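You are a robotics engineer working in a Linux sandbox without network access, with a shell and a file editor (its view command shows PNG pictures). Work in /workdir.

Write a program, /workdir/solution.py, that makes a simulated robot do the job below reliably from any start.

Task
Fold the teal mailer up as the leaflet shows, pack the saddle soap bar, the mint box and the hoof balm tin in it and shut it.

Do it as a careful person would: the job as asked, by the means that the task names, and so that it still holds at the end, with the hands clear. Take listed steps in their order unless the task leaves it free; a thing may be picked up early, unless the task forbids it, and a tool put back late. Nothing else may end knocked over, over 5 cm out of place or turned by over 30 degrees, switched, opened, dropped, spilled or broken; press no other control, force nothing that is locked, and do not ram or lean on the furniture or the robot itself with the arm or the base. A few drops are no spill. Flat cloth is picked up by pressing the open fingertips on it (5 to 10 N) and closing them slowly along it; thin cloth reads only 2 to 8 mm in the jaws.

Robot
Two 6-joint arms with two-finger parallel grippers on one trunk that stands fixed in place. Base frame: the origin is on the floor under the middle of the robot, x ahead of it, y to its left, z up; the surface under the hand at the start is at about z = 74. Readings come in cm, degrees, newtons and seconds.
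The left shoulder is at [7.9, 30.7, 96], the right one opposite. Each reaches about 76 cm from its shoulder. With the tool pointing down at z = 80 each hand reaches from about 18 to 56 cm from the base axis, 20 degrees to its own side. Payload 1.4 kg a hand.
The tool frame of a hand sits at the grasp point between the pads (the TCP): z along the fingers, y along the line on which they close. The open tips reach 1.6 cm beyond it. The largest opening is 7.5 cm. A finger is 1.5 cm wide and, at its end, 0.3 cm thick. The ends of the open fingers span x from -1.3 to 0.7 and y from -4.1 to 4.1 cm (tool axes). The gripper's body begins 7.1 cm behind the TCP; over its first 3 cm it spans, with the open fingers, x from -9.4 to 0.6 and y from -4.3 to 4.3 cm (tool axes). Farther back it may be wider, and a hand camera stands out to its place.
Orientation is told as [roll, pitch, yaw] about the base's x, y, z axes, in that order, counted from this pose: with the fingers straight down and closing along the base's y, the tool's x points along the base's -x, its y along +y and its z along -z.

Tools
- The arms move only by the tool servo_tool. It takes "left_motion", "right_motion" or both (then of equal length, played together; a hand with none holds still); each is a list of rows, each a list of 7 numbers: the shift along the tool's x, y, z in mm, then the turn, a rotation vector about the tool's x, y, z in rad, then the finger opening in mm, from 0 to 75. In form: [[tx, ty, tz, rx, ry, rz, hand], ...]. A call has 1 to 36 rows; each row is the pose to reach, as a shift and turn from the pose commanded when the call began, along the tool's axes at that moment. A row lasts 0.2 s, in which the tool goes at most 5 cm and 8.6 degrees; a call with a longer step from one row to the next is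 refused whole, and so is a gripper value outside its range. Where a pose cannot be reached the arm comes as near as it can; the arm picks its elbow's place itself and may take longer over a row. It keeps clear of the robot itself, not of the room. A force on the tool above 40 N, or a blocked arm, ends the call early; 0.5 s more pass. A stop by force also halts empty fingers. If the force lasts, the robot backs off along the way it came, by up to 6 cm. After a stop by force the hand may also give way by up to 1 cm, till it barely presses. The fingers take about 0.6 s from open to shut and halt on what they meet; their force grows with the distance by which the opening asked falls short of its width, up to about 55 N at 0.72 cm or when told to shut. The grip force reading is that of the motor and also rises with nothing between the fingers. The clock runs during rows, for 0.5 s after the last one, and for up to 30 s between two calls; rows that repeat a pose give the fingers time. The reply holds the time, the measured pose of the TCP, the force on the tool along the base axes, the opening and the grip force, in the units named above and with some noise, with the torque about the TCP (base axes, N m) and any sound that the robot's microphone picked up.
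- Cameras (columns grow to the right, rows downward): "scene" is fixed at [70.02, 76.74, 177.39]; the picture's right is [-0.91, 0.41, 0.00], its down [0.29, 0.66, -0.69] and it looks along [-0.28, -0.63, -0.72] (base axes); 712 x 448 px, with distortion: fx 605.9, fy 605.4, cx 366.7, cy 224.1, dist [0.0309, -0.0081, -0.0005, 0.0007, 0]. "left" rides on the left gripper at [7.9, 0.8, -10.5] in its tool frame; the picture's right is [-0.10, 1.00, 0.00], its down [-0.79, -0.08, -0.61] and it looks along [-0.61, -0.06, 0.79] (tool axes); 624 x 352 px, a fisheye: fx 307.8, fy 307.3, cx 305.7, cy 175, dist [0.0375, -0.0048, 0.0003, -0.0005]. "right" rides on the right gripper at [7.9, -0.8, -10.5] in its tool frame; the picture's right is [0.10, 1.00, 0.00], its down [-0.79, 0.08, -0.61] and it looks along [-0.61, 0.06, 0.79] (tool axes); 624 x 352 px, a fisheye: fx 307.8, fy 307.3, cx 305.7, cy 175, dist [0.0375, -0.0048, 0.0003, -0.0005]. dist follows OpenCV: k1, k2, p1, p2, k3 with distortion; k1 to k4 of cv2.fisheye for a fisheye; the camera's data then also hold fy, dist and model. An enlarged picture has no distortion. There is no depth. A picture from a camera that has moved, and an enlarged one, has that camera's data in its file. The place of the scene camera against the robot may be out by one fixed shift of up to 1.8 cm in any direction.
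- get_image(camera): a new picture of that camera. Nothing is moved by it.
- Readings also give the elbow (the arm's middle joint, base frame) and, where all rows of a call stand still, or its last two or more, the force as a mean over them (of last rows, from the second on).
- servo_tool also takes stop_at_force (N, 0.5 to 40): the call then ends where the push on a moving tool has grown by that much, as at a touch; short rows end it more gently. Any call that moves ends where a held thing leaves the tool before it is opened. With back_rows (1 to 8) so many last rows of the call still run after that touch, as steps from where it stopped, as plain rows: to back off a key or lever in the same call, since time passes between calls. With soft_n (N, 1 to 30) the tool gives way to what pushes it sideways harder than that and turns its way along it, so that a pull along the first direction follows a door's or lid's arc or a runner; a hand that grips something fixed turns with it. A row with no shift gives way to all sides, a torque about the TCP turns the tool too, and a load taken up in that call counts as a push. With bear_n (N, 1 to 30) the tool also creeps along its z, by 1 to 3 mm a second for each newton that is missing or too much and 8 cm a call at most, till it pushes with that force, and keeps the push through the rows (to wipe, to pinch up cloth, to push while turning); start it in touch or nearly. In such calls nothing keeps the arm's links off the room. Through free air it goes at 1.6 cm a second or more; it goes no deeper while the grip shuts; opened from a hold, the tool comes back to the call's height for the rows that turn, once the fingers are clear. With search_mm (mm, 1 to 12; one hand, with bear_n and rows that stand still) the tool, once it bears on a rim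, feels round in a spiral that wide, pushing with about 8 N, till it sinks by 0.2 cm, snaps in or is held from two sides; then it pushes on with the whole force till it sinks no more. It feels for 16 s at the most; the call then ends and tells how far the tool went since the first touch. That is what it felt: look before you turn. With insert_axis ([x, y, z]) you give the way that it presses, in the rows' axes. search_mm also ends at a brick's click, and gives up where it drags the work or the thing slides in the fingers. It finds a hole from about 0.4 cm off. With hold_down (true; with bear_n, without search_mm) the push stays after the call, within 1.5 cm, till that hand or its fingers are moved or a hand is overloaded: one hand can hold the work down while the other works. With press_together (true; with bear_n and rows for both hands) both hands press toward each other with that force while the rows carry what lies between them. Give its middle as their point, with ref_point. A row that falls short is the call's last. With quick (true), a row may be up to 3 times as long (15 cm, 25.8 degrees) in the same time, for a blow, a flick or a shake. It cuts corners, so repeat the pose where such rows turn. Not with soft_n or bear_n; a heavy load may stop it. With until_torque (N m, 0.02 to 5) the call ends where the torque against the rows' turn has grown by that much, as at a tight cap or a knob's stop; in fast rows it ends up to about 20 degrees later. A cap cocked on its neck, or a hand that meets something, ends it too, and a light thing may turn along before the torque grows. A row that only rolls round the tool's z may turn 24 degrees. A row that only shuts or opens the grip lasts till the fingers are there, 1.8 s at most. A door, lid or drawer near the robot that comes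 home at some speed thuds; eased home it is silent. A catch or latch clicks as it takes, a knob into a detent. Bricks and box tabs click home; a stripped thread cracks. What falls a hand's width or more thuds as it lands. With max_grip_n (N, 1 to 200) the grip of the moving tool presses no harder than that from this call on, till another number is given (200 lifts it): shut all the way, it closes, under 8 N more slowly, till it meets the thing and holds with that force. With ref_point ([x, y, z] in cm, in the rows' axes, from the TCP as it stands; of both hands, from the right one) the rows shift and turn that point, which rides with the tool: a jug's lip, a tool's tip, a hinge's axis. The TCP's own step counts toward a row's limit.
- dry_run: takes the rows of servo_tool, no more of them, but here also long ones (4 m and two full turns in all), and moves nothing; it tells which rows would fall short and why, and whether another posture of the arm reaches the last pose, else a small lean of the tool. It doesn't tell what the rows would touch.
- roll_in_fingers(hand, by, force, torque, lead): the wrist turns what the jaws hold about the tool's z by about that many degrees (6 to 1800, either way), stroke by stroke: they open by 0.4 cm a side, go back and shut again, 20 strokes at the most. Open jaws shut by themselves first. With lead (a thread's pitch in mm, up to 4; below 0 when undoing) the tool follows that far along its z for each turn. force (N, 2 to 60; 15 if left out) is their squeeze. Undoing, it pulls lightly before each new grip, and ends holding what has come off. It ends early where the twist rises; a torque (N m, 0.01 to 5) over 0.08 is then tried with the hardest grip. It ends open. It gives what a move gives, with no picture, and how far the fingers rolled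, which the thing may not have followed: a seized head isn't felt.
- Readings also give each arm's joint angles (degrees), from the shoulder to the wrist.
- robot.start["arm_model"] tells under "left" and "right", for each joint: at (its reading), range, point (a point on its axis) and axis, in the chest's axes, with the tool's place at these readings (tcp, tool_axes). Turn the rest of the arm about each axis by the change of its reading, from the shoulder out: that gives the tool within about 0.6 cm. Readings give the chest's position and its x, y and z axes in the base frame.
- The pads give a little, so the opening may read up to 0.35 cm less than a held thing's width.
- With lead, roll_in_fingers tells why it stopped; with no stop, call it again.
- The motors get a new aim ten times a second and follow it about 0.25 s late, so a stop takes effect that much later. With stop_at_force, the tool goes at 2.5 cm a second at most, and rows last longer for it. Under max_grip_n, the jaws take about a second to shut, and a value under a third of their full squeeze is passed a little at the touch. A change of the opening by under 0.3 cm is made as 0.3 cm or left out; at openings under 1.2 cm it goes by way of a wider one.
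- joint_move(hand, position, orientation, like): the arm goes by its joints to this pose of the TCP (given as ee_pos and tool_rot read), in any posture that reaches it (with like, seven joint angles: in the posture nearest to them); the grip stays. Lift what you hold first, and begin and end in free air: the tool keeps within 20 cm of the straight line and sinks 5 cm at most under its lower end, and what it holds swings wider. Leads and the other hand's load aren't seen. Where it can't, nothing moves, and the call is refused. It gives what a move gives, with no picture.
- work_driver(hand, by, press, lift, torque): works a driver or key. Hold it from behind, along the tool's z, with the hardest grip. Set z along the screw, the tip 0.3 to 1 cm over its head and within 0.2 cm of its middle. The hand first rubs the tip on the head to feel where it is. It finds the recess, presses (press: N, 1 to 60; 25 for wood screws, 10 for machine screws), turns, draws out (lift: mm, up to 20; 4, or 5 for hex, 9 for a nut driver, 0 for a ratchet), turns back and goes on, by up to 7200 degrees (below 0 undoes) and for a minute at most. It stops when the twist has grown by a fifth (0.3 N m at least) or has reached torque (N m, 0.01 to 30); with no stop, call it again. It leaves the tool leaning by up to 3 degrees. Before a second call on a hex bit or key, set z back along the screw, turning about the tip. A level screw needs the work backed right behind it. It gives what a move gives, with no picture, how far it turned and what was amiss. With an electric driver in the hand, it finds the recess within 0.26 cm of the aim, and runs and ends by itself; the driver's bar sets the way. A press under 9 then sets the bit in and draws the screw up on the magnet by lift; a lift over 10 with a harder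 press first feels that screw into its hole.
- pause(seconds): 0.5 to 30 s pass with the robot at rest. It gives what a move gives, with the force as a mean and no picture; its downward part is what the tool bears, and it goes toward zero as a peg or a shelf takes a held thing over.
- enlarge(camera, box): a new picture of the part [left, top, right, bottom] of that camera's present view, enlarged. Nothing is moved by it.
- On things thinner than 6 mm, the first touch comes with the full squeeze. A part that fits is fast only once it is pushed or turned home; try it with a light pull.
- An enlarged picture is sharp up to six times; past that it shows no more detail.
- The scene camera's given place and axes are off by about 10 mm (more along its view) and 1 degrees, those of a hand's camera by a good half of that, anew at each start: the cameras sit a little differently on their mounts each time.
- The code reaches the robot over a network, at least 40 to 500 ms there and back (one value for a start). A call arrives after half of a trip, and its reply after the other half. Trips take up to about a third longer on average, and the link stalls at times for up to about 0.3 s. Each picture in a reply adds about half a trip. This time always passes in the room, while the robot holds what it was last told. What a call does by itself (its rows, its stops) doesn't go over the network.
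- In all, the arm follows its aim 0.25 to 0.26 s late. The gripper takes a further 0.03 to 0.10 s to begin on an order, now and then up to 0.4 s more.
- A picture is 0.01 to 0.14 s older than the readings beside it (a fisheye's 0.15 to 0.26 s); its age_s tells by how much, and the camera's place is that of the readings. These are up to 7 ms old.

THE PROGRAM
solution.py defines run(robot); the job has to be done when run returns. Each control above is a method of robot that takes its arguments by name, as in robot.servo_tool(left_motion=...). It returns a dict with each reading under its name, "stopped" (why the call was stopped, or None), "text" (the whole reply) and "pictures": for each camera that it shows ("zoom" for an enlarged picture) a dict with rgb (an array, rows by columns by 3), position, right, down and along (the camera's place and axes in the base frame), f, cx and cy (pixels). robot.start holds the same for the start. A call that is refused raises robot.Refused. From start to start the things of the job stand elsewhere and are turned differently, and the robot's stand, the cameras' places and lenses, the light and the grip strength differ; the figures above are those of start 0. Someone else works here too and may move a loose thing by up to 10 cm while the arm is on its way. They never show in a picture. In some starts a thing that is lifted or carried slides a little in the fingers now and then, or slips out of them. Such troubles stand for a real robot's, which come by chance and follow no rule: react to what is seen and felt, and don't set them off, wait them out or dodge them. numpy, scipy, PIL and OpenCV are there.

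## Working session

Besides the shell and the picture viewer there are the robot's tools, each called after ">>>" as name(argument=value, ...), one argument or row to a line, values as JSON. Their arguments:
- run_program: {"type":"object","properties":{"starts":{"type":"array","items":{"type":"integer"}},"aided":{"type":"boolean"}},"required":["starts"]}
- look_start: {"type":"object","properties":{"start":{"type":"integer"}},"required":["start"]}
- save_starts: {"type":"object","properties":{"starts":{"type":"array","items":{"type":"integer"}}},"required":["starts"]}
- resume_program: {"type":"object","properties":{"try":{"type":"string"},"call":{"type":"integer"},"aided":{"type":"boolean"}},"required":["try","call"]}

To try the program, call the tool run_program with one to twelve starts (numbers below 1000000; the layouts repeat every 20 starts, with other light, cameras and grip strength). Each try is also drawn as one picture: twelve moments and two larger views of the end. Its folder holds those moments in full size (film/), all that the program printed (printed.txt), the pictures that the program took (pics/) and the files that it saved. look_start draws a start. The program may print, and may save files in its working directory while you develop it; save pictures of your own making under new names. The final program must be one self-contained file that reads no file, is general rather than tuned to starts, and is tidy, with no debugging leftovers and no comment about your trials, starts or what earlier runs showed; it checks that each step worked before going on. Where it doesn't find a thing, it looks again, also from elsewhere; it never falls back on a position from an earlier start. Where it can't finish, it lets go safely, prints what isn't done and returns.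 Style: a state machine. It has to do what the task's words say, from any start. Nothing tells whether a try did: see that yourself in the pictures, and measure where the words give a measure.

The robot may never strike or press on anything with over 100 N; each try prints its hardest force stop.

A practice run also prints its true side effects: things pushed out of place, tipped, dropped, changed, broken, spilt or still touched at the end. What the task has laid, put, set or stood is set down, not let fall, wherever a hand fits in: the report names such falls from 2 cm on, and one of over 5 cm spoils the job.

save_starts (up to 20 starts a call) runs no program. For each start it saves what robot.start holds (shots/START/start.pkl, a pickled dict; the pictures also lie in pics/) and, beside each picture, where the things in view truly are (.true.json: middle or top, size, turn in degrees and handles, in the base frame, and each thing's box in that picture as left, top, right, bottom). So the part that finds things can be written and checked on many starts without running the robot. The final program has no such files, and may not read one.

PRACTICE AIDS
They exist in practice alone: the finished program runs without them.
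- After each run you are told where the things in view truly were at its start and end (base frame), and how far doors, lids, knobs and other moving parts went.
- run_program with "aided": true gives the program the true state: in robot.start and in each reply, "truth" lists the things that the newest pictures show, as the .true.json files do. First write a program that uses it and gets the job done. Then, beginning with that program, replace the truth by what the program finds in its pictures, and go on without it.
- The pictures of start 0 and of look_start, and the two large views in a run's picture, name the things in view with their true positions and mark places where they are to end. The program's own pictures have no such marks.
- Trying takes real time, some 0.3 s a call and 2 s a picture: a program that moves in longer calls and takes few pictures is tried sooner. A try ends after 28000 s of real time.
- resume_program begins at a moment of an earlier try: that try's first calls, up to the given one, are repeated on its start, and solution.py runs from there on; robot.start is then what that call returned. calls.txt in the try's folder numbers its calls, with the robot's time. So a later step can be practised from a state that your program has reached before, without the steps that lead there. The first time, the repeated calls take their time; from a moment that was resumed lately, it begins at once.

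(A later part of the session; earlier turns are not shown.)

```bash
cd /workdir; cat src/b_model.py
```

```text
# ---------------------------------------------------------------- the mailer

CARD = 0.27
HALF_WIDTH, HALF_DEPTH, HEIGHT = 9.33, 5.15, 6.3
EAR_HINGE, EAR_END = 8.99, 13.58
WING_HINGE, WING_END = 8.21, 13.5
FRONT_END, LID_HINGE, TUCK_HINGE, TUCK_END = 11.39, 11.44, 21.48, 27.12
TOP_HINGE, INNER_HINGE, INNER_END = 15.63, 16.3, 22.23
LID_LENGTH = TUCK_HINGE - LID_HINGE

Panel = namedtuple('Panel', 'parent pivot axis outline')


def mailer_panels():
    """The blank's panels, parents first, with their outlines as they lie flat."""
    panels = {}

    def add(name, parent, pivot, axis, outline):
        panels[name] = Panel(parent, vec(*pivot, CARD / 2), vec(*axis, 0), np.array(outline, float))

    def both(half):
        return half + [(-x, y) for x, y in half[::-1]]

    add('base', None, (0, 0), (1, 0), both([(HALF_WIDTH, -HALF_DEPTH), (HALF_WIDTH, HALF_DEPTH)]))
    add('front', 'base', (0, -HALF_DEPTH), (-1, 0),
        both([(0.3, -10.34), (0.8, -10.6), (1.12, -FRONT_END), (EAR_HINGE, -FRONT_END), (EAR_HINGE, -HALF_DEPTH)]))
    add('back', 'base', (0, HALF_DEPTH), (1, 0), both([(EAR_HINGE, HALF_DEPTH), (EAR_HINGE, LID_HINGE)]))
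    add('lid', 'back', (0, LID_HINGE), (1, 0), both([(WING_HINGE, LID_HINGE), (WING_HINGE, TUCK_HINGE)]))
    add('tuck', 'lid', (0, TUCK_HINGE), (1, 0),
        both([(7.68, TUCK_HINGE), (7.68, 24.9), (7.52, 25.75), (7.0, 26.52), (6.28, 26.98), (5.5, TUCK_END)]))
    ear = [(EAR_HINGE, 5.5), (13.2, 5.5), (EAR_END, 5.88), (EAR_END, 9.62), (11.15, 11.04), (EAR_HINGE, 11.18)]
    flaps = [
        ('front ear', 'front', EAR_HINGE, [(x, -y) for x, y in ear[::-1]]),
        ('back ear', 'back', EAR_HINGE, ear),
        ('wing', 'lid', WING_HINGE, [(WING_HINGE, 11.78), (9.43, 12.02), (10.68, 12.72), (11.78, 13.7),
                                     (12.8, 14.95), (WING_END, 16), (WING_END, 18.8), (WING_HINGE, 20.78)]),
        ('outer', 'base', HALF_WIDTH, [(HALF_WIDTH, -HALF_DEPTH), (9.8, -5.28), (TOP_HINGE, -5.28),
                                       (TOP_HINGE, 5.28), (9.8, 5.28), (HALF_WIDTH, HALF_DEPTH)]),
        ('top', '{} outer', TOP_HINGE, [(TOP_HINGE, -4.86), (INNER_HINGE, -4.83),
                                        (INNER_HINGE, 4.83), (TOP_HINGE, 4.86)]),
        ('inner', '{} top', INNER_HINGE, [(INNER_HINGE, -4.83), (INNER_END, -4.5),
                                          (INNER_END, 4.5), (INNER_HINGE, 4.83)])]
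    for hand, side in SIDE.items():
        for name, parent, hinge, outline in flaps:
            add(f'{hand} {name}', parent.format(hand), (side * hinge, 0), (0, -side),
                [(side * x, y) for x, y in outline[::side]])
    return panels


PANELS = mailer_panels()
NAMES = list(PANELS)
PLACE, CREASES = ['x', 'y', 'yaw'], NAMES[1:]
CHART_SCALE, CHART_HALF = 40, 30


def panel_chart():
    """A raster of the flat blank that holds each panel's number, and -1 beside the card."""
    chart = np.full((2 * CHART_HALF * CHART_SCALE,) * 2, -1, np.int16)
    for number, panel in reversed(list(enumerate(PANELS.values()))):
        cv2.fillPoly(chart, [np.round((panel.outline + CHART_HALF) * CHART_SCALE).astype(np.int32)], number)
    return chart


CHART = panel_chart()


def panel_at(points):
    cell = np.clip((points[..., :2] + CHART_HALF) * CHART_SCALE + 0.5, 0, len(CHART) - 1).astype(int)
    return CHART[cell[..., 1], cell[..., 0]]


def rim_samples(step=0.45):
    """Points on both faces along all panels' rims: panel number, place on the flat blank, direction."""
    rows = []
    for number, panel in enumerate(PANELS.values()):
        for a, b in zip(panel.outline, np.roll(panel.outline, -1, 0)):
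            count = int(np.linalg.norm(b - a) / step)
            rows += [(number, *(a + (b - a) * (i + 0.5) / count), z, *unit(b - a), 0)
                     for i in range(count) for z in (0, CARD)]
    rows = np.array(rows)
    rows = rows[(np.abs(rows[:, 1]) < INNER_END - 0.1) | (np.abs(rows[:, 2]) > 1.3)]      # the tabs are white
    return rows[:, 0].astype(int), rows[:, 1:4], rows[:, 4:]


RIM_PANEL, RIM_POINT, RIM_DIRECTION = rim_samples()


class Mailer:
    """The mailer's place on the table (x, y, yaw) and the angle of each crease."""

    def __init__(self, values):
        self.values = {**dict.fromkeys(CREASES, 0.0), **values}
        self.R, self.origin = rot(EZ, self['yaw']), vec(self['x'], self['y'], TABLE)
        frames = {'base': (self.R, self.origin)}
        for name, fold in zip(CREASES, rotvec([PANELS[name].axis * self[name] for name in CREASES])):
            (R, t), pivot = frames[PANELS[name].parent], PANELS[name].pivot
            frames[name] = R @ fold, t + R @ (pivot - fold @ pivot)
        self.turns, self.shifts = (np.array(part) for part in zip(*frames.values()))

    def __getitem__(self, key):
        return self.values[key]

    def but(self, changes):
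        return Mailer({**self.values, **changes})

    def toward(self, goal, part=1.0):
        """The mailer as it is folded, so far on its way to the goal's place."""
        return self.but({key: self[key] + part * wrap(goal[key] - self[key]) for key in PLACE})

    def near(self, other, distance, angle):
        return np.linalg.norm(self.origin - other.origin) < distance and abs(wrap(self['yaw'] - other['yaw'])) < angle

    def world(self, point):
        return self.origin + np.asarray(point, float) @ self.R.T

    def local(self, point):
        return (point - self.origin) @ self.R

    def place(self, numbers, points):
        """Where points of the flat blank, each on its panel, now are in the room."""
        return np.einsum('...ij,...j->...i', self.turns[numbers], points) + self.shifts[numbers]

    def cast(self, eye, rays, memory=None):
        """For each ray: the distance to the card, and whether it meets a teal face there and not a cut edge.
        memory keeps each panel's last result for the same rays."""
        memory = {} if memory is None else memory
        distance, teal = np.full(len(rays), np.inf), np.zeros(len(rays), bool)
        for number, (turn, shift) in enumerate(zip(self.turns, self.shifts)):
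            key = turn.tobytes() + shift.tobytes()
            if memory.get(number, [None])[0] != key:
                memory[number] = key, *meet_panel(number, (eye - shift) @ turn, rays @ turn)
            _, index, reach, face = memory[number]
            nearer = reach < distance[index]
            distance[index[nearer]], teal[index[nearer]] = reach[nearer], face[nearer]
        return distance, teal


def meet_panel(number, eye, rays):
    """The rays, in the flat blank's frame, that meet this panel: their numbers, distances, and which meet its face."""
    faces = (vec(0, CARD)[:, None] - eye[2]) / (rays[:, 2] + 1e-9)
    near, far = faces.min(0), faces.max(0)
    first, second = (panel_at(eye[:2] + rays[:, :2] * reach[:, None]) for reach in (near, far))
    index = np.flatnonzero(((first == number) | (second == number)) & (near > 0))
    return index, np.where(first == number, near, far)[index], first[index] >= 0


# ---------------------------------------------------------------- pictures

class View:
    """A hand camera's picture with the camera's pose and the joint readings that go with it."""

    def __init__(self, hand, picture, q, lead, pose):
        self.hand, self.q, self.lead = hand, q, lead
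        self.eye, self.axes = pose
        self.focal, self.centre = vec(picture['f'], picture['fy']), vec(picture['cx'], picture['cy'])
        self.lens = np.r_[np.asarray(picture['dist'])[::-1], 1]
        self.rgb = np.asarray(picture['rgb'])
        colour = self.rgb.astype(np.float32)
        red, green, blue = np.moveaxis(colour, -1, 0)
        bright = colour.mean(-1)
        self.teal = ((green + blue) / 2 - red) / (bright + 20)
        grey = (np.ptp(cv2.blur(colour, (3, 3)), axis=-1) < 0.2 * bright + 8) & (bright < 130)
        robot = cv2.morphologyEx(grey.astype(np.uint8), cv2.MORPH_OPEN, np.ones((5, 5), np.uint8))
        self.hidden = cv2.dilate(robot, np.ones((7, 7), np.uint8)).astype(np.float32)

    def wood(self):
        """Where the picture shows the table's top, which is what most of its warm parts show."""
        colour = cv2.blur(self.rgb.astype(np.float32), (3, 3))
        warmth = (colour[..., 0] - colour[..., 2]) / (colour.mean(-1) + 20)
        return (warmth > 0.55 * np.percentile(warmth[self.hidden < 0.5], 75)).astype(np.float32)

    def project(self, points, pose=None):
        eye, axes = pose or (self.eye, self.axes)
        p = (points - eye) @ axes
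        off = np.linalg.norm(p[..., :2], axis=-1, keepdims=True) + 1e-9
        angle = np.minimum(np.arctan2(off, p[..., 2:]), 1.6)
        return self.centre + self.focal * p[..., :2] / off * angle * np.polyval(self.lens, angle ** 2)

    def rays(self, pixels):
        p = (pixels - self.centre) / self.focal
        off = angle = np.linalg.norm(p, axis=-1, keepdims=True) + 1e-9
        for _ in range(5):
            angle = off / np.polyval(self.lens, np.minimum(angle, 1.6) ** 2)
        return np.concatenate([p / off * np.sin(angle), np.cos(angle)], -1) @ self.axes.T


def sample(image, pixels, outside=np.nan):
    pixels = np.ascontiguousarray(pixels, np.float32)
    return cv2.remap(image, pixels, None, cv2.INTER_LINEAR, borderMode=cv2.BORDER_CONSTANT, borderValue=outside)


Edges = namedtuple('Edges', 'index target normal offset found')


def match_edges(view, mailer, reach, chosen=None):
    """Where the teal ends in the picture, within reach pixels of each rim point that should show it."""
    index = np.arange(len(RIM_PANEL)) if chosen is None else np.flatnonzero(chosen)
    points = mailer.place(RIM_PANEL[index], RIM_POINT[index])
    pixels = view.project(points)
    along = view.project(mailer.place(RIM_PANEL[index], RIM_POINT[index] + 0.1 * RIM_DIRECTION[index])) - pixels
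    normal = unit(along)[:, ::-1] * [1, -1]
    sides = np.concatenate([pixels - 0.7 * normal, pixels + 0.7 * normal])
    distance, teal = (part.reshape(2, -1) for part in mailer.cast(view.eye, view.rays(sides)))
    keep = (teal[0] != teal[1]) & (distance.min(0) > np.linalg.norm(points - view.eye, axis=1) - 0.6)
    keep &= (sample(view.hidden, pixels[None], 1)[0] < 0.5) & (np.linalg.norm(along, axis=1) > 0.2)
    index, pixels, normal = index[keep], pixels[keep], (normal * np.where(teal[:1].T, 1, -1))[keep]
    if not len(index):
        return Edges(index, pixels, normal, np.zeros(0), np.zeros(0, bool))
    steps = np.arange(-reach - 2.5, reach + 2.6, 0.5)
    profile = np.nan_to_num(sample(view.teal, pixels[:, None] + normal[:, None] * steps[:, None]))
    drop = profile[:, :-4] - profile[:, 4:]
    score = np.where(profile[:, :-10] > 0.2, drop[:, 3:-3], 0) * (1 - 0.3 * np.abs(steps[5:-5]) / reach)
    best, row = score.argmax(1), np.arange(len(index))
    before, peak, after = (drop[row, best + k] for k in (2, 3, 4))
    offset = steps[5:-5][best] + 0.25 * np.clip((before - after) / np.minimum(before - 2 * peak + after, -1e-6), -2, 2)
    return Edges(index, pixels + normal * offset[:, None], normal, offset, score[row, best] > 0.1)


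def edge_errors(view, mailer, edges, pose=None):
    pixels = view.project(mailer.place(RIM_PANEL[edges.index], RIM_POINT[edges.index]), pose)
    return ((pixels - edges.target) * edges.normal).sum(1)[edges.found]


def robust_step(errors, x, spread, scale):
    """Two reweighted Gauss-Newton steps on errors(x), with x held near 0 by its spread; also x's information."""
    for _ in range(2):
        error = errors(x)
        jacobian = np.stack([(errors(x + step) - error) / 0.01 for step in 0.01 * np.eye(len(x))], 1)
        weighted = jacobian.T / (1 + (error / scale) ** 2) / (4 * scale) ** 2
        information = weighted @ jacobian
        x = x - np.linalg.solve(information + np.diag(spread ** -2.0), weighted @ error + x / spread ** 2)
    return x, information


def nudged(pose, x):
    return pose[0] + x[:3], rotvec(x[3:]) @ pose[1]


def fit_camera(view, mailer):
    """Moves the view's camera till the mailer fits its picture; gives the count of edge points that agree."""
    start, x = (view.eye, view.axes), np.zeros(6)
    for reach in (36, 28, 20, 14, 9, 5, 3, 2):
        edges = match_edges(view, mailer, reach)
        x, view.information = robust_step(lambda y: edge_errors(view, mailer, edges, nudged(start, y)),
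                                          x, vec(2, 2, 2, 5, 5, 5), max(reach / 4, 0.6))
        view.eye, view.axes = nudged(start, x)
    agree = (np.abs(edge_errors(view, mailer, edges)) < 1.2).sum()
    return agree if agree > 0.7 * len(edges.index) else 0


MAP_STEP = 0.5
MAP_X, MAP_Y = np.arange(0, 90, MAP_STEP), np.arange(-75, 75, MAP_STEP)
MAP_POINTS = np.stack([*np.meshgrid(MAP_X, MAP_Y), np.full((len(MAP_Y), len(MAP_X)), TABLE)], -1)
POSE_NOISE = np.diag(vec(0.05, 0.05, 0.05, 0.12, 0.12, 0.12) ** 2)


def search_blank(views):
    """The flat blank's rough place, by sliding its shape over the pictures as laid on the table."""
    evidence = 0
    for view in views:
        pixels = view.project(MAP_POINTS)
        evidence = evidence + np.clip(5 * sample(view.teal, pixels, 0), -1, 1) * (sample(view.hidden, pixels, 1) < 0.5)
    evidence = np.pad(evidence.astype(np.float32), 60)
    grid = np.stack([*np.meshgrid(*[np.arange(-60, 61) * MAP_STEP] * 2), np.zeros((121, 121))], -1)
    results = []
    for yaw in range(-180, 180, 4):
        shape = (panel_at(grid @ rot(EZ, yaw)) >= 0).astype(np.float32)
        scores = cv2.matchTemplate(evidence, 2 * shape - cv2.dilate(shape, np.ones((13, 13))), cv2.TM_CCORR)
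        _, score, _, (column, row) = cv2.minMaxLoc(scores)
        results.append((score / shape.sum(), MAP_X[column], MAP_Y[row], yaw))
    score, x, y, yaw = max(results)
    return Mailer({'x': x, 'y': y, 'yaw': yaw}) if score > 0.3 else None


def calibrate(arms, sessions):
    """Fits both arms' errors to sessions of (blank, views whose cameras were fitted to that blank). Gives the
    blanks' true places and each view's misfit; the views' cameras are moved along with their blank."""
    seen = [(number, view, blank.local(view.eye), blank.R.T @ view.axes,
             np.linalg.cholesky(np.linalg.inv(np.linalg.inv(view.information + 1e-3 * np.eye(6)) + POSE_NOISE)).T)
            for number, (blank, views) in enumerate(sessions) for view in views]
    count = 2 * len(Arm.PRIOR)

    def misfits(x):
        for arm, errors in zip(arms.values(), x[:count].reshape(2, -1)):
            arm.errors = Arm.PRIOR + errors * Arm.SPREAD
        rows = []
        for number, view, eye, axes, weight in seen:
            *origin, yaw = x[count:].reshape(-1, 3)[number]
            R, arm = rot(EZ, yaw), arms[view.hand]
            view.eye, view.axes = vec(*origin, TABLE) + R @ eye, R @ axes
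            eye, axes = arm.camera(view.q + arm.deviation(view.q, view.lead))
            rows.append(weight @ np.r_[eye - view.eye, logrot(axes @ view.axes.T)])
        return np.array(rows)

    first = np.r_[np.ravel([(arm.errors - Arm.PRIOR) / Arm.SPREAD for arm in arms.values()]),
                  [blank[key] for blank, _ in sessions for key in PLACE]]
    x = least_squares(lambda y: np.r_[misfits(y).ravel(), y[:count]], first, method='lm', ftol=1e-4).x
    misfit = np.sqrt((misfits(x) ** 2).mean(1))
    return [blank.but(dict(zip(PLACE, place))) for (blank, _), place in zip(sessions, x[count:].reshape(-1, 3))], misfit


class Evidence:
    """Rays through a picture, each weighted by how well a teal face would explain its pixels."""

    def __init__(self, view, centre):
        typical = np.percentile(np.r_[view.teal[view.teal > 0.25], 0.5], 70)
        teal = np.clip(view.teal / typical, 0, 1)
        smooth, free = cv2.GaussianBlur(teal, (0, 0), 2.5), view.hidden < 0.5
        grid = np.zeros_like(free)
        grid[3::6, 3::6] = True
        rim = (np.abs(teal - smooth) > 0.12) & (smooth > 0.15) & (np.indices(teal.shape).sum(0) % 3 == 0)
        weight = 36 * grid * np.clip(4 * teal - 2.2, -1, 0.7) + 15 * rim * (teal - smooth)
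        rows, columns = np.nonzero((grid | rim) & free)
        rays = view.rays(np.c_[columns, rows])
        near = np.linalg.norm(np.cross(centre - view.eye, rays), axis=1) < 27
        self.eye, self.rays, self.weight, self.memory = view.eye, rays[near], weight[rows, columns][near], {}

    def score(self, mailer):
        return self.weight[mailer.cast(self.eye, self.rays, self.memory)[1]].sum()


RANGES = {'front': (0, 120), 'back': (0, 120), 'lid': (-70, 95), 'tuck': (-20, 120), 'ear': (-70, 130),
          'wing': (-40, 130), 'outer': (0, 92), 'top': (0, 100), 'inner': (0, 110)}
SIDE_STATES = [(0, 0, 0), (15, 0, 5), (45, 5, 10), (45, 20, 60), (60, 40, 80), (75, 60, 100), (90, 84, 96)]


def alternatives(mailer, name):
    """Other ways in which this crease, and those that go with it, may stand."""
    *hand, kind = name.split()
    angles = np.arange(*RANGES[kind], 5.0)
    changes = [{name: angle} for angle in angles]
    if kind == 'back':
        changes += [{'back': angle, 'lid': mailer['lid'] + share * (mailer['back'] - angle)}
                    for angle in angles for share in (1, 1.5) if abs(mailer['back'] - angle) < 25]
    if kind == 'outer':
        changes += [dict(zip(side_creases(*hand), state)) for state in SIDE_STATES]
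    return changes


def side_creases(hand):
    return [f'{hand} {part}' for part in ('outer', 'top', 'inner', 'front ear', 'back ear')]


def fit_edges(views, mailer, creases, reach):
    """Fits the mailer, and a little each camera, to the edges in the pictures; also gives the share that agree."""
    keys, edges = PLACE + creases, [match_edges(view, mailer, reach) for view in views]
    spread = np.r_[2, 2, 5, np.full(len(creases), 6), np.tile(vec(0.1, 0.1, 0.1, 0.25, 0.25, 0.25), len(views))]

    def moved(x):
        return mailer.but({key: mailer[key] + change for key, change in zip(keys, x)})

    def errors(x):
        shape, nudges = moved(x), x[len(keys):].reshape(-1, 6)
        return np.concatenate([edge_errors(view, shape, found, nudged((view.eye, view.axes), nudge))
                               for view, found, nudge in zip(views, edges, nudges)])

    x = robust_step(errors, np.zeros(len(spread)), spread, max(reach / 5, 0.6))[0]
    return moved(x), (np.abs(errors(x)) < 1.5).sum() / max(sum(len(found.index) for found in edges), 150)


def own_edges(view, mailer, name):
    """A judge of how well one panel's rim meets those edges in the picture that no other panel explains."""
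    own = RIM_PANEL == NAMES.index(name)
    others = match_edges(view, mailer, 3, ~own)
    taken = KDTree(others.target[others.found])

    def judge(other):
        edges = match_edges(view, other, 4, own)
        return (taken.query(edges.target[edges.found])[0] > 4).sum() - (~edges.found).sum()

    return judge


def estimate(views, expected, creases):
    """The mailer as the pictures show it, and the share of its edges that they bear out.
    The other creases, and those that can't be seen, stay as expected."""
    evidence = [Evidence(view, expected.world(vec(0, 4, 4))) for view in views]

    def best(mailer, changes, judges=()):
        def merit(other):
            surprise = np.minimum([abs(other[name] - expected[name]) for name in creases], 30).sum()
            sunk = np.maximum(TABLE - 0.4 - other.place(RIM_PANEL[::20], RIM_POINT[::20])[:, 2], 0).sum()
            return (sum(part.score(other) for part in evidence) + 20 * sum(judge(other) for judge in judges)
                    - 5 * surprise - 100 * sunk)

        return max([mailer] + [mailer.but(change) for change in changes], key=merit)

    mailer = expected
    for sizes, reaches in (((4, 2, 1, 0.5), (10, 7, 5)), ((0.5,), (6, 5, 4, 3)), ((), (4, 3, 2))):
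        for size in sizes:
            before = None
            while mailer is not before:
                before, mailer = mailer, best(mailer, [{key: mailer[key] + sign * size * (3 if key == 'yaw' else 1)}
                                                       for key in PLACE for sign in (-1, 1)])
        for name in creases:
            judges = [own_edges(view, mailer, name) for view in views if not sizes]
            mailer = best(mailer, alternatives(mailer, name), judges)
        for reach in reaches:
            mailer, agreement = fit_edges(views, mailer, creases, reach)
    return mailer, agreement


# ---------------------------------------------------------------- the table and the things on it

def on_map(layer, points):
    cells = np.round((points[..., :2] - MAP_POINTS[0, 0, :2]) / MAP_STEP).astype(int)
    return layer[np.clip(cells[..., 1], 0, len(MAP_Y) - 1), np.clip(cells[..., 0], 0, len(MAP_X) - 1)]


def depth_inside(region):
    """Each map cell's distance from the region's rim, above 0 inside."""
    inside, outside = (cv2.distanceTransform(part.astype(np.uint8), cv2.DIST_L2, 5) for part in (region, ~region))
    return MAP_STEP * (inside - outside)


class Ground:
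    """Maps of how far each place lies inside the table top, and before whatever stands behind the free top."""

    def __init__(self, views, blank):
        top = panel_at(blank.local(MAP_POINTS)) >= 0
        for view in views:
            top |= sample(view.wood(), view.project(MAP_POINTS), 0) > 0.5
        top = depth_inside(depth_inside(depth_inside(top) > 0.9) > -5.5) > 4.5
        parts = cv2.connectedComponents(top.astype(np.uint8))[1]
        top = parts == on_map(parts, blank.origin)
        behind = np.any([on_map(top, share * MAP_POINTS) for share in np.arange(0.5, 1, 0.05)], 0)
        self.table, self.room = depth_inside(top), depth_inside(top | ~behind)


Item = namedtuple('Item', 'name length width height colour slot')
Spot = namedtuple('Spot', 'centre heading fit')
ITEMS = [Item('saddle soap bar', 7.2, 4.4, 1.8, 'yellow', -4.1),
         Item('mint box', 7.6, 4.0, 1.7, 'red', 4.3),
         Item('hoof balm tin', 5.0, 5.0, 1.8, 'green', 0.2)]


def find_item(item, views, mailer, ground, level=TABLE):
    return None
```

```bash
cd /workdir; cat src/c_rig.py src/e_items.py
```

```text
# ---------------------------------------------------------------- motion

Pose = namedtuple('Pose', 'tip R gap push at', defaults=(0.0, np.zeros(3), TIP))
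Pose.__doc__ = """Place of the point between the fingertips, attitude, opening, and the push on the work
with the point of the tool where it acts."""

ROW_SHIFT, ROW_TURN, ROWS_IN_CALL = 4.8, 8.2, 36


def between(a, b, part):
    R = rotvec(part * logrot(b.R @ a.R.T)) @ a.R
    return Pose(a.tip + part * (b.tip - a.tip), R, *(x + part * (y - x) for x, y in zip(a[2:], b[2:])))


def turn_between(a, b):
    return np.linalg.norm(logrot(a @ b.T))


def read_pose(reply, hand, gap):
    R = Rotation.from_euler('xyz', reply[hand + '_tool_rot'], degrees=True).as_matrix() @ DOWN
    return Pose(vec(*reply[hand + '_ee_pos']), R, gap)


class Hand(Arm):
    """Turns wanted poses and pushes into aims for the soft, sticky joints."""

    def __init__(self, hand, start):
        super().__init__(hand, start)
        self.name = hand
        self.take_over(start, min(start[hand + '_finger_gap'], 7.5))

    def take_over(self, reply, gap):
        """Goes on from where the arm is read to be, as at the start and after a stop."""
        self.aim, self.lead = read_pose(reply, self.name, gap), np.zeros(6)
        self.recalibrated(reply)

    def recalibrated(self, reply):
        self.pose = self.measured(reply)._replace(gap=self.aim.gap)
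        self.q = self.joints(self.pose)[0]

    def measured(self, reply):
        q = read_joints(reply, self.name)
        chain = forward(self.side, q + self.deviation(q, self.lead))
        return Pose(chain.tcp + chain.R @ TIP, chain.R, reply[self.name + '_finger_gap'])

    def joints(self, pose):
        return inverse(self.side, pose.tip - pose.R @ TIP, pose.R)

    def ease(self, *poses):
        """How easily all these poses are taken up; below 0, one is out of reach or too near the trunk."""
        solutions = [(*self.joints(pose), pose.gap) for pose in poses]
        return min(min(margin - 4, 5 * (trunk_clearance(self.side, q, gap) - 0.7)) for q, margin, gap in solutions)

    def sweep(self, pose):
        """A path to the pose that turns each joint evenly, and so stays within its range."""
        chains = forward(self.side, np.linspace(self.q, self.joints(pose)[0], 9)[1:-1])
        gaps = np.linspace(self.pose.gap, pose.gap, 9)[1:-1]
        return [Pose(tcp + R @ TIP, R, gap) for tcp, R, gap in zip(chains.tcp, chains.R, gaps)] + [pose]

    def aim_at(self, pose):
        """The pose of the TCP to ask for, so that the tool takes up this pose and pushes as it tells."""
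        q = self.joints(pose)[0]
        self.lead = np.clip(self.lead + 6 * (q - self.q), -DEAD_BAND, DEAD_BAND)
        self.q, self.pose = q, pose
        chain = forward(self.side, q)
        give = joint_torques(chain, chain.tcp + chain.R @ pose.at, pose.push) / STIFFNESS
        q = np.clip(q - self.deviation(q, self.lead) + self.lead - DROOP + give, JOINT_LOW, JOINT_HIGH)
        return Pose(*forward(self.side, q)[:2], pose.gap)

    def row(self, aim):
        shift, turn = self.aim.R.T @ (aim.tip - self.aim.tip), logrot(self.aim.R.T @ aim.R)
        return [*map(float, np.r_[10 * shift, np.radians(turn), np.clip(10 * aim.gap, 0, 75)])]


class Rig:
    """Both arms and their cameras."""

    def __init__(self, robot):
        self.robot, self.reply = robot, robot.start
        self.hands = {hand: Hand(hand, robot.start) for hand in HANDS}
        self.clicks, self.laden, self.adrift = 0, None, False

    def move(self, paths, speed=2.5, turn=5.0, rest=0, **options):
        """Takes each hand through its poses, in straight lines and in step with the other hand.
        speed and turn are per row of 0.2 s; rest rows at the end let the arm catch up."""
        legs = max(map(len, paths.values()))
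        paths = {hand: [self.hands[hand].pose, *path] + path[-1:] * (legs - len(path)) for hand, path in paths.items()}
        steps = {hand: [] for hand in paths}
        for leg in range(legs):
            ends = {hand: path[leg:leg + 2] for hand, path in paths.items()}
            count = int(np.ceil(max(max(np.linalg.norm(b.tip - a.tip) / speed, turn_between(a.R, b.R) / turn,
                                        np.linalg.norm(b.push - a.push) / 2.5, abs(b.gap - a.gap) / speed / 2, 0.5)
                                    for a, b in ends.values())))
            for hand, (a, b) in ends.items():
                steps[hand] += [between(a, b, (i + 1) / count) for i in range(count)]
        self.play({hand: poses + poses[-1:] * rest for hand, poses in steps.items()}, **options)

    def play(self, steps, **options):
        if any(self.hands[hand].joints(pose)[1] < -1 for hand, poses in steps.items() for pose in poses):
            raise Setback('a pose is out of reach')
        aims = [{hand: self.hands[hand].aim_at(pose) for hand, pose in zip(steps, poses)}
                for poses in zip(*steps.values())]
        while aims:
            aims = self.send(aims, options)

    def send(self, aims, options):
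        """Sends as many of the aims as fit into one call and gives those that are still to go."""
        before = {hand: arm.aim for hand, arm in self.hands.items()}
        rows, last = [], before
        for aim in aims:
            count = 1 + int(max(max(np.linalg.norm(pose.tip - last[hand].tip) / ROW_SHIFT,
                                    turn_between(pose.R, last[hand].R) / ROW_TURN) for hand, pose in aim.items()))
            rows += [{hand: between(last[hand], pose, (i + 1) / count) for hand, pose in aim.items()}
                     for i in range(count)]
            last = aim
        sent = rows[:ROWS_IN_CALL]
        self.note(self.robot.servo_tool(**options, **{hand + '_motion': [self.hands[hand].row(row[hand]) for row in sent]
                                                      for hand in sent[0]}))
        for hand, aim in sent[-1].items():
            self.hands[hand].aim = aim
        trouble = self.reply['stopped'] or ('short by' in self.reply['text'] and 'an arm fell short')
        if not trouble:
            return rows[ROWS_IN_CALL:]
        self.adrift = not self.reply['stopped']
        row = re.search(r'row (\d+)', trouble)
        if row and 'left the tool' in trouble and not self.laden:
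            for hand, arm in self.hands.items():
                arm.aim = read_pose(self.reply, hand, arm.aim.gap)
            return [{**before, **aim} for aim in rows[min(int(row[1]), len(sent)) - 1:]]
        for arm in self.hands.values():
            arm.take_over(self.reply, arm.aim.gap)
        raise Setback(trouble)

    def note(self, reply):
        self.reply = reply
        self.clicks += 'click' in reply['text'].lower()

    def regain(self):
        """After a row fell short the commanded pose is unknown; a move by joints sets it anew."""
        for hand, arm in self.hands.items():
            orientation = Rotation.from_matrix(arm.aim.R @ DOWN).as_euler('xyz', degrees=True)
            self.note(self.robot.joint_move(hand=hand, position=arm.aim.tip.tolist(), orientation=orientation.tolist(),
                                            like=self.reply[hand + '_joint angles']))
        self.adrift = False

    def wait(self, seconds=0.5):
        self.note(self.robot.pause(seconds=seconds))

    def at(self, hand):
        return self.hands[hand].measured(self.reply)

    def view(self, hand, picture=None):
        picture = picture or self.robot.get_image(camera=hand)['pictures'][hand]
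        arm = self.hands[hand]
        R = picture_axes(picture) @ arm.seat[1].T
        q = inverse(arm.side, picture['position'] - R @ arm.seat[0], R)[0]
        return View(hand, picture, q, arm.lead, arm.camera(q + arm.deviation(q, arm.lead)))


# ---------------------------------------------------------------- carrying

GRIP_FORCE = 10
GRIP_HEIGHT = 0.6       # of the fingertips above what the thing lies on
Grasp = namedtuple('Grasp', 'hand heading lean')


def over(centre, heading, lean, height, gap, back=0.0):
    """The pose at a thing that lies along heading, with the tips leaning that way; back is along the fingers."""
    R = rot(EZ, heading - 90) @ tool(0, (0, lean))
    return Pose(vec(*centre[:2], TABLE + height) - back * R[:, 2], R, gap)


def bearing(hand, point):
    """The direction from the arm's foot to the point."""
    x, y, _ = (point - arm_base(SIDE[hand])).T
    return np.degrees(np.arctan2(y, x))


def hand_for(point):
    return 'left' if point[1] > 0 else 'right'


def footprint(item, centre, heading):
    """Points round the rim of a thing that lies there."""
    rim = np.array([(x, y, 0) for x in (-0.5, 0, 0.5) for y in (-0.5, 0.5)]) * vec(item.length, item.width, 0)
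    return centre[..., None, :] + rim @ rot(EZ, -heading)


def card_clearance(mailer, poses):
    """How far the gripper's body and its camera keep from the mailer in these poses."""
    rim = mailer.place(RIM_PANEL[::4], RIM_POINT[::4])
    balls = np.array([pose.tip + (HULL[:, :3] - TIP) @ pose.R.T for pose in poses])
    return (np.linalg.norm(balls[..., None, :] - rim, axis=-1).min(-1) - HULL[:, 3]).min()


class Carrier:
    """Takes the loose things up, carries them and sets them down."""

    def __init__(self, rig):
        self.rig = rig

    def travel(self, hand, pose, height):
        """Goes to the pose by way of the point above it at that height."""
        high = pose._replace(tip=vec(*pose.tip[:2], max(TABLE + height, pose.tip[2])))
        self.rig.move({hand: self.rig.hands[hand].sweep(high) + [pose]}, speed=3.5, turn=7, rest=4)

    def plan_grasp(self, item, spot, mailer):
        hand = hand_for(spot.centre)
        outward = bearing(hand, spot.centre)
        headings = outward + np.arange(-90, 91, 30) if item.length == item.width else spot.heading + vec(0, 180)

        def merit(grasp):
            poses = [over(spot.centre, *grasp[1:], GRIP_HEIGHT + rise, 7.5, back) for rise, back in ((0, 0), (0, 8), (4, 0), (5, 8))]
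            ease = min(self.rig.hands[hand].ease(*poses), 4 * (card_clearance(mailer, poses) - 1))
            return min(ease, 12) - grasp.lean / 10 - abs(wrap(grasp.heading - outward)) / 90 if ease > 0 else -np.inf

        best = max((Grasp(hand, heading, lean) for heading in headings for lean in (12, 20, 28, 35)), key=merit)
        return best if np.isfinite(merit(best)) else None

    def hover(self, grasp, spot):
        self.travel(grasp.hand, over(spot.centre, *grasp[1:], GRIP_HEIGHT, 7.5, 8), 13)

    def take(self, item, grasp, spot):
        """Grips the thing and lifts it a little."""
        def pose(gap, back=0.0, rise=0.0):
            return over(spot.centre, *grasp[1:], GRIP_HEIGHT + rise, gap, back)

        self.rig.move({grasp.hand: [pose(7.5, 3), pose(7.5), pose(item.width + 2.2)]}, speed=1.4, rest=1)
        self.rig.move({grasp.hand: [pose(0)]}, speed=4, rest=3, max_grip_n=GRIP_FORCE)
        self.rig.laden = grasp.hand
        self.check_hold(item, grasp.hand)
        self.rig.move({grasp.hand: [pose(0, rise=3)]}, speed=1.2)
        self.check_hold(item, grasp.hand)

    def check_hold(self, item, hand):
        if not -0.7 < self.rig.at(hand).gap - item.width < 0.5:
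            raise Setback(f'the {item.name} is not in the fingers')

    def set_down(self, item, grasp, centre, floor=0.0):
        def pose(gap, rise=0.0, back=0.0):
            return over(centre, *grasp[1:], floor + GRIP_HEIGHT + rise, gap, back)

        self.check_hold(item, grasp.hand)
        self.rig.move({grasp.hand: [pose(0, 2), pose(0), pose(0)._replace(push=-1.5 * EZ)]}, speed=1, rest=2)
        self.rig.laden = None
        self.rig.move({grasp.hand: [pose(item.width + 0.9)]}, speed=4, rest=3)
        self.rig.move({grasp.hand: [pose(item.width + 0.9, 2.5), pose(item.width + 0.9, 2.5, 6)]}, speed=1.5, rest=4)

    def put_aside(self, hand):
        """Lowers what the hand may still hold till it lies on something, and lets go."""
        pose = self.rig.hands[hand].pose
        self.rig.laden = None
        if self.rig.at(hand).gap > 1:
            self.rig.move({hand: [pose._replace(tip=vec(*pose.tip[:2], TABLE + GRIP_HEIGHT))]}, speed=1, rest=2)

    def fetch(self, item, spot, goal, mailer):
        """Slides a thing that can't be gripped where it lies toward goal, under a fingertip."""
        hand, way = hand_for(spot.centre), goal - spot.centre
        start = vec(*spot.centre[:2], TABLE + item.height)
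        way = unit(way * vec(1, 1, 0)) * min(np.linalg.norm(way), 12)

        def poses(R):
            return [Pose(start + 5 * EZ, R), Pose(start + EZ, R), Pose(start, R, 0, -4 * EZ),
                    *(Pose(start + part * way, R, 0, 1.5 * unit(way) - 4 * EZ) for part in (0.05, 1)),
                    Pose(start + way, R), Pose(start + way + 6 * EZ, R)]

        R = max((rot(EZ, bearing(hand, start) - 90) @ tool(yaw, (0, lean))
                 for lean in (15, 30, 0, 45, -15) for yaw in (0, 60, -60, 90, -90)),
                key=lambda R: min(self.rig.hands[hand].ease(*poses(R)), 4 * (card_clearance(mailer, poses(R)) - 1), 12))
        self.travel(hand, poses(R)[0], 13)
        self.rig.move({hand: poses(R)[1:]}, speed=0.8)
        return spot._replace(centre=spot.centre + way)
```

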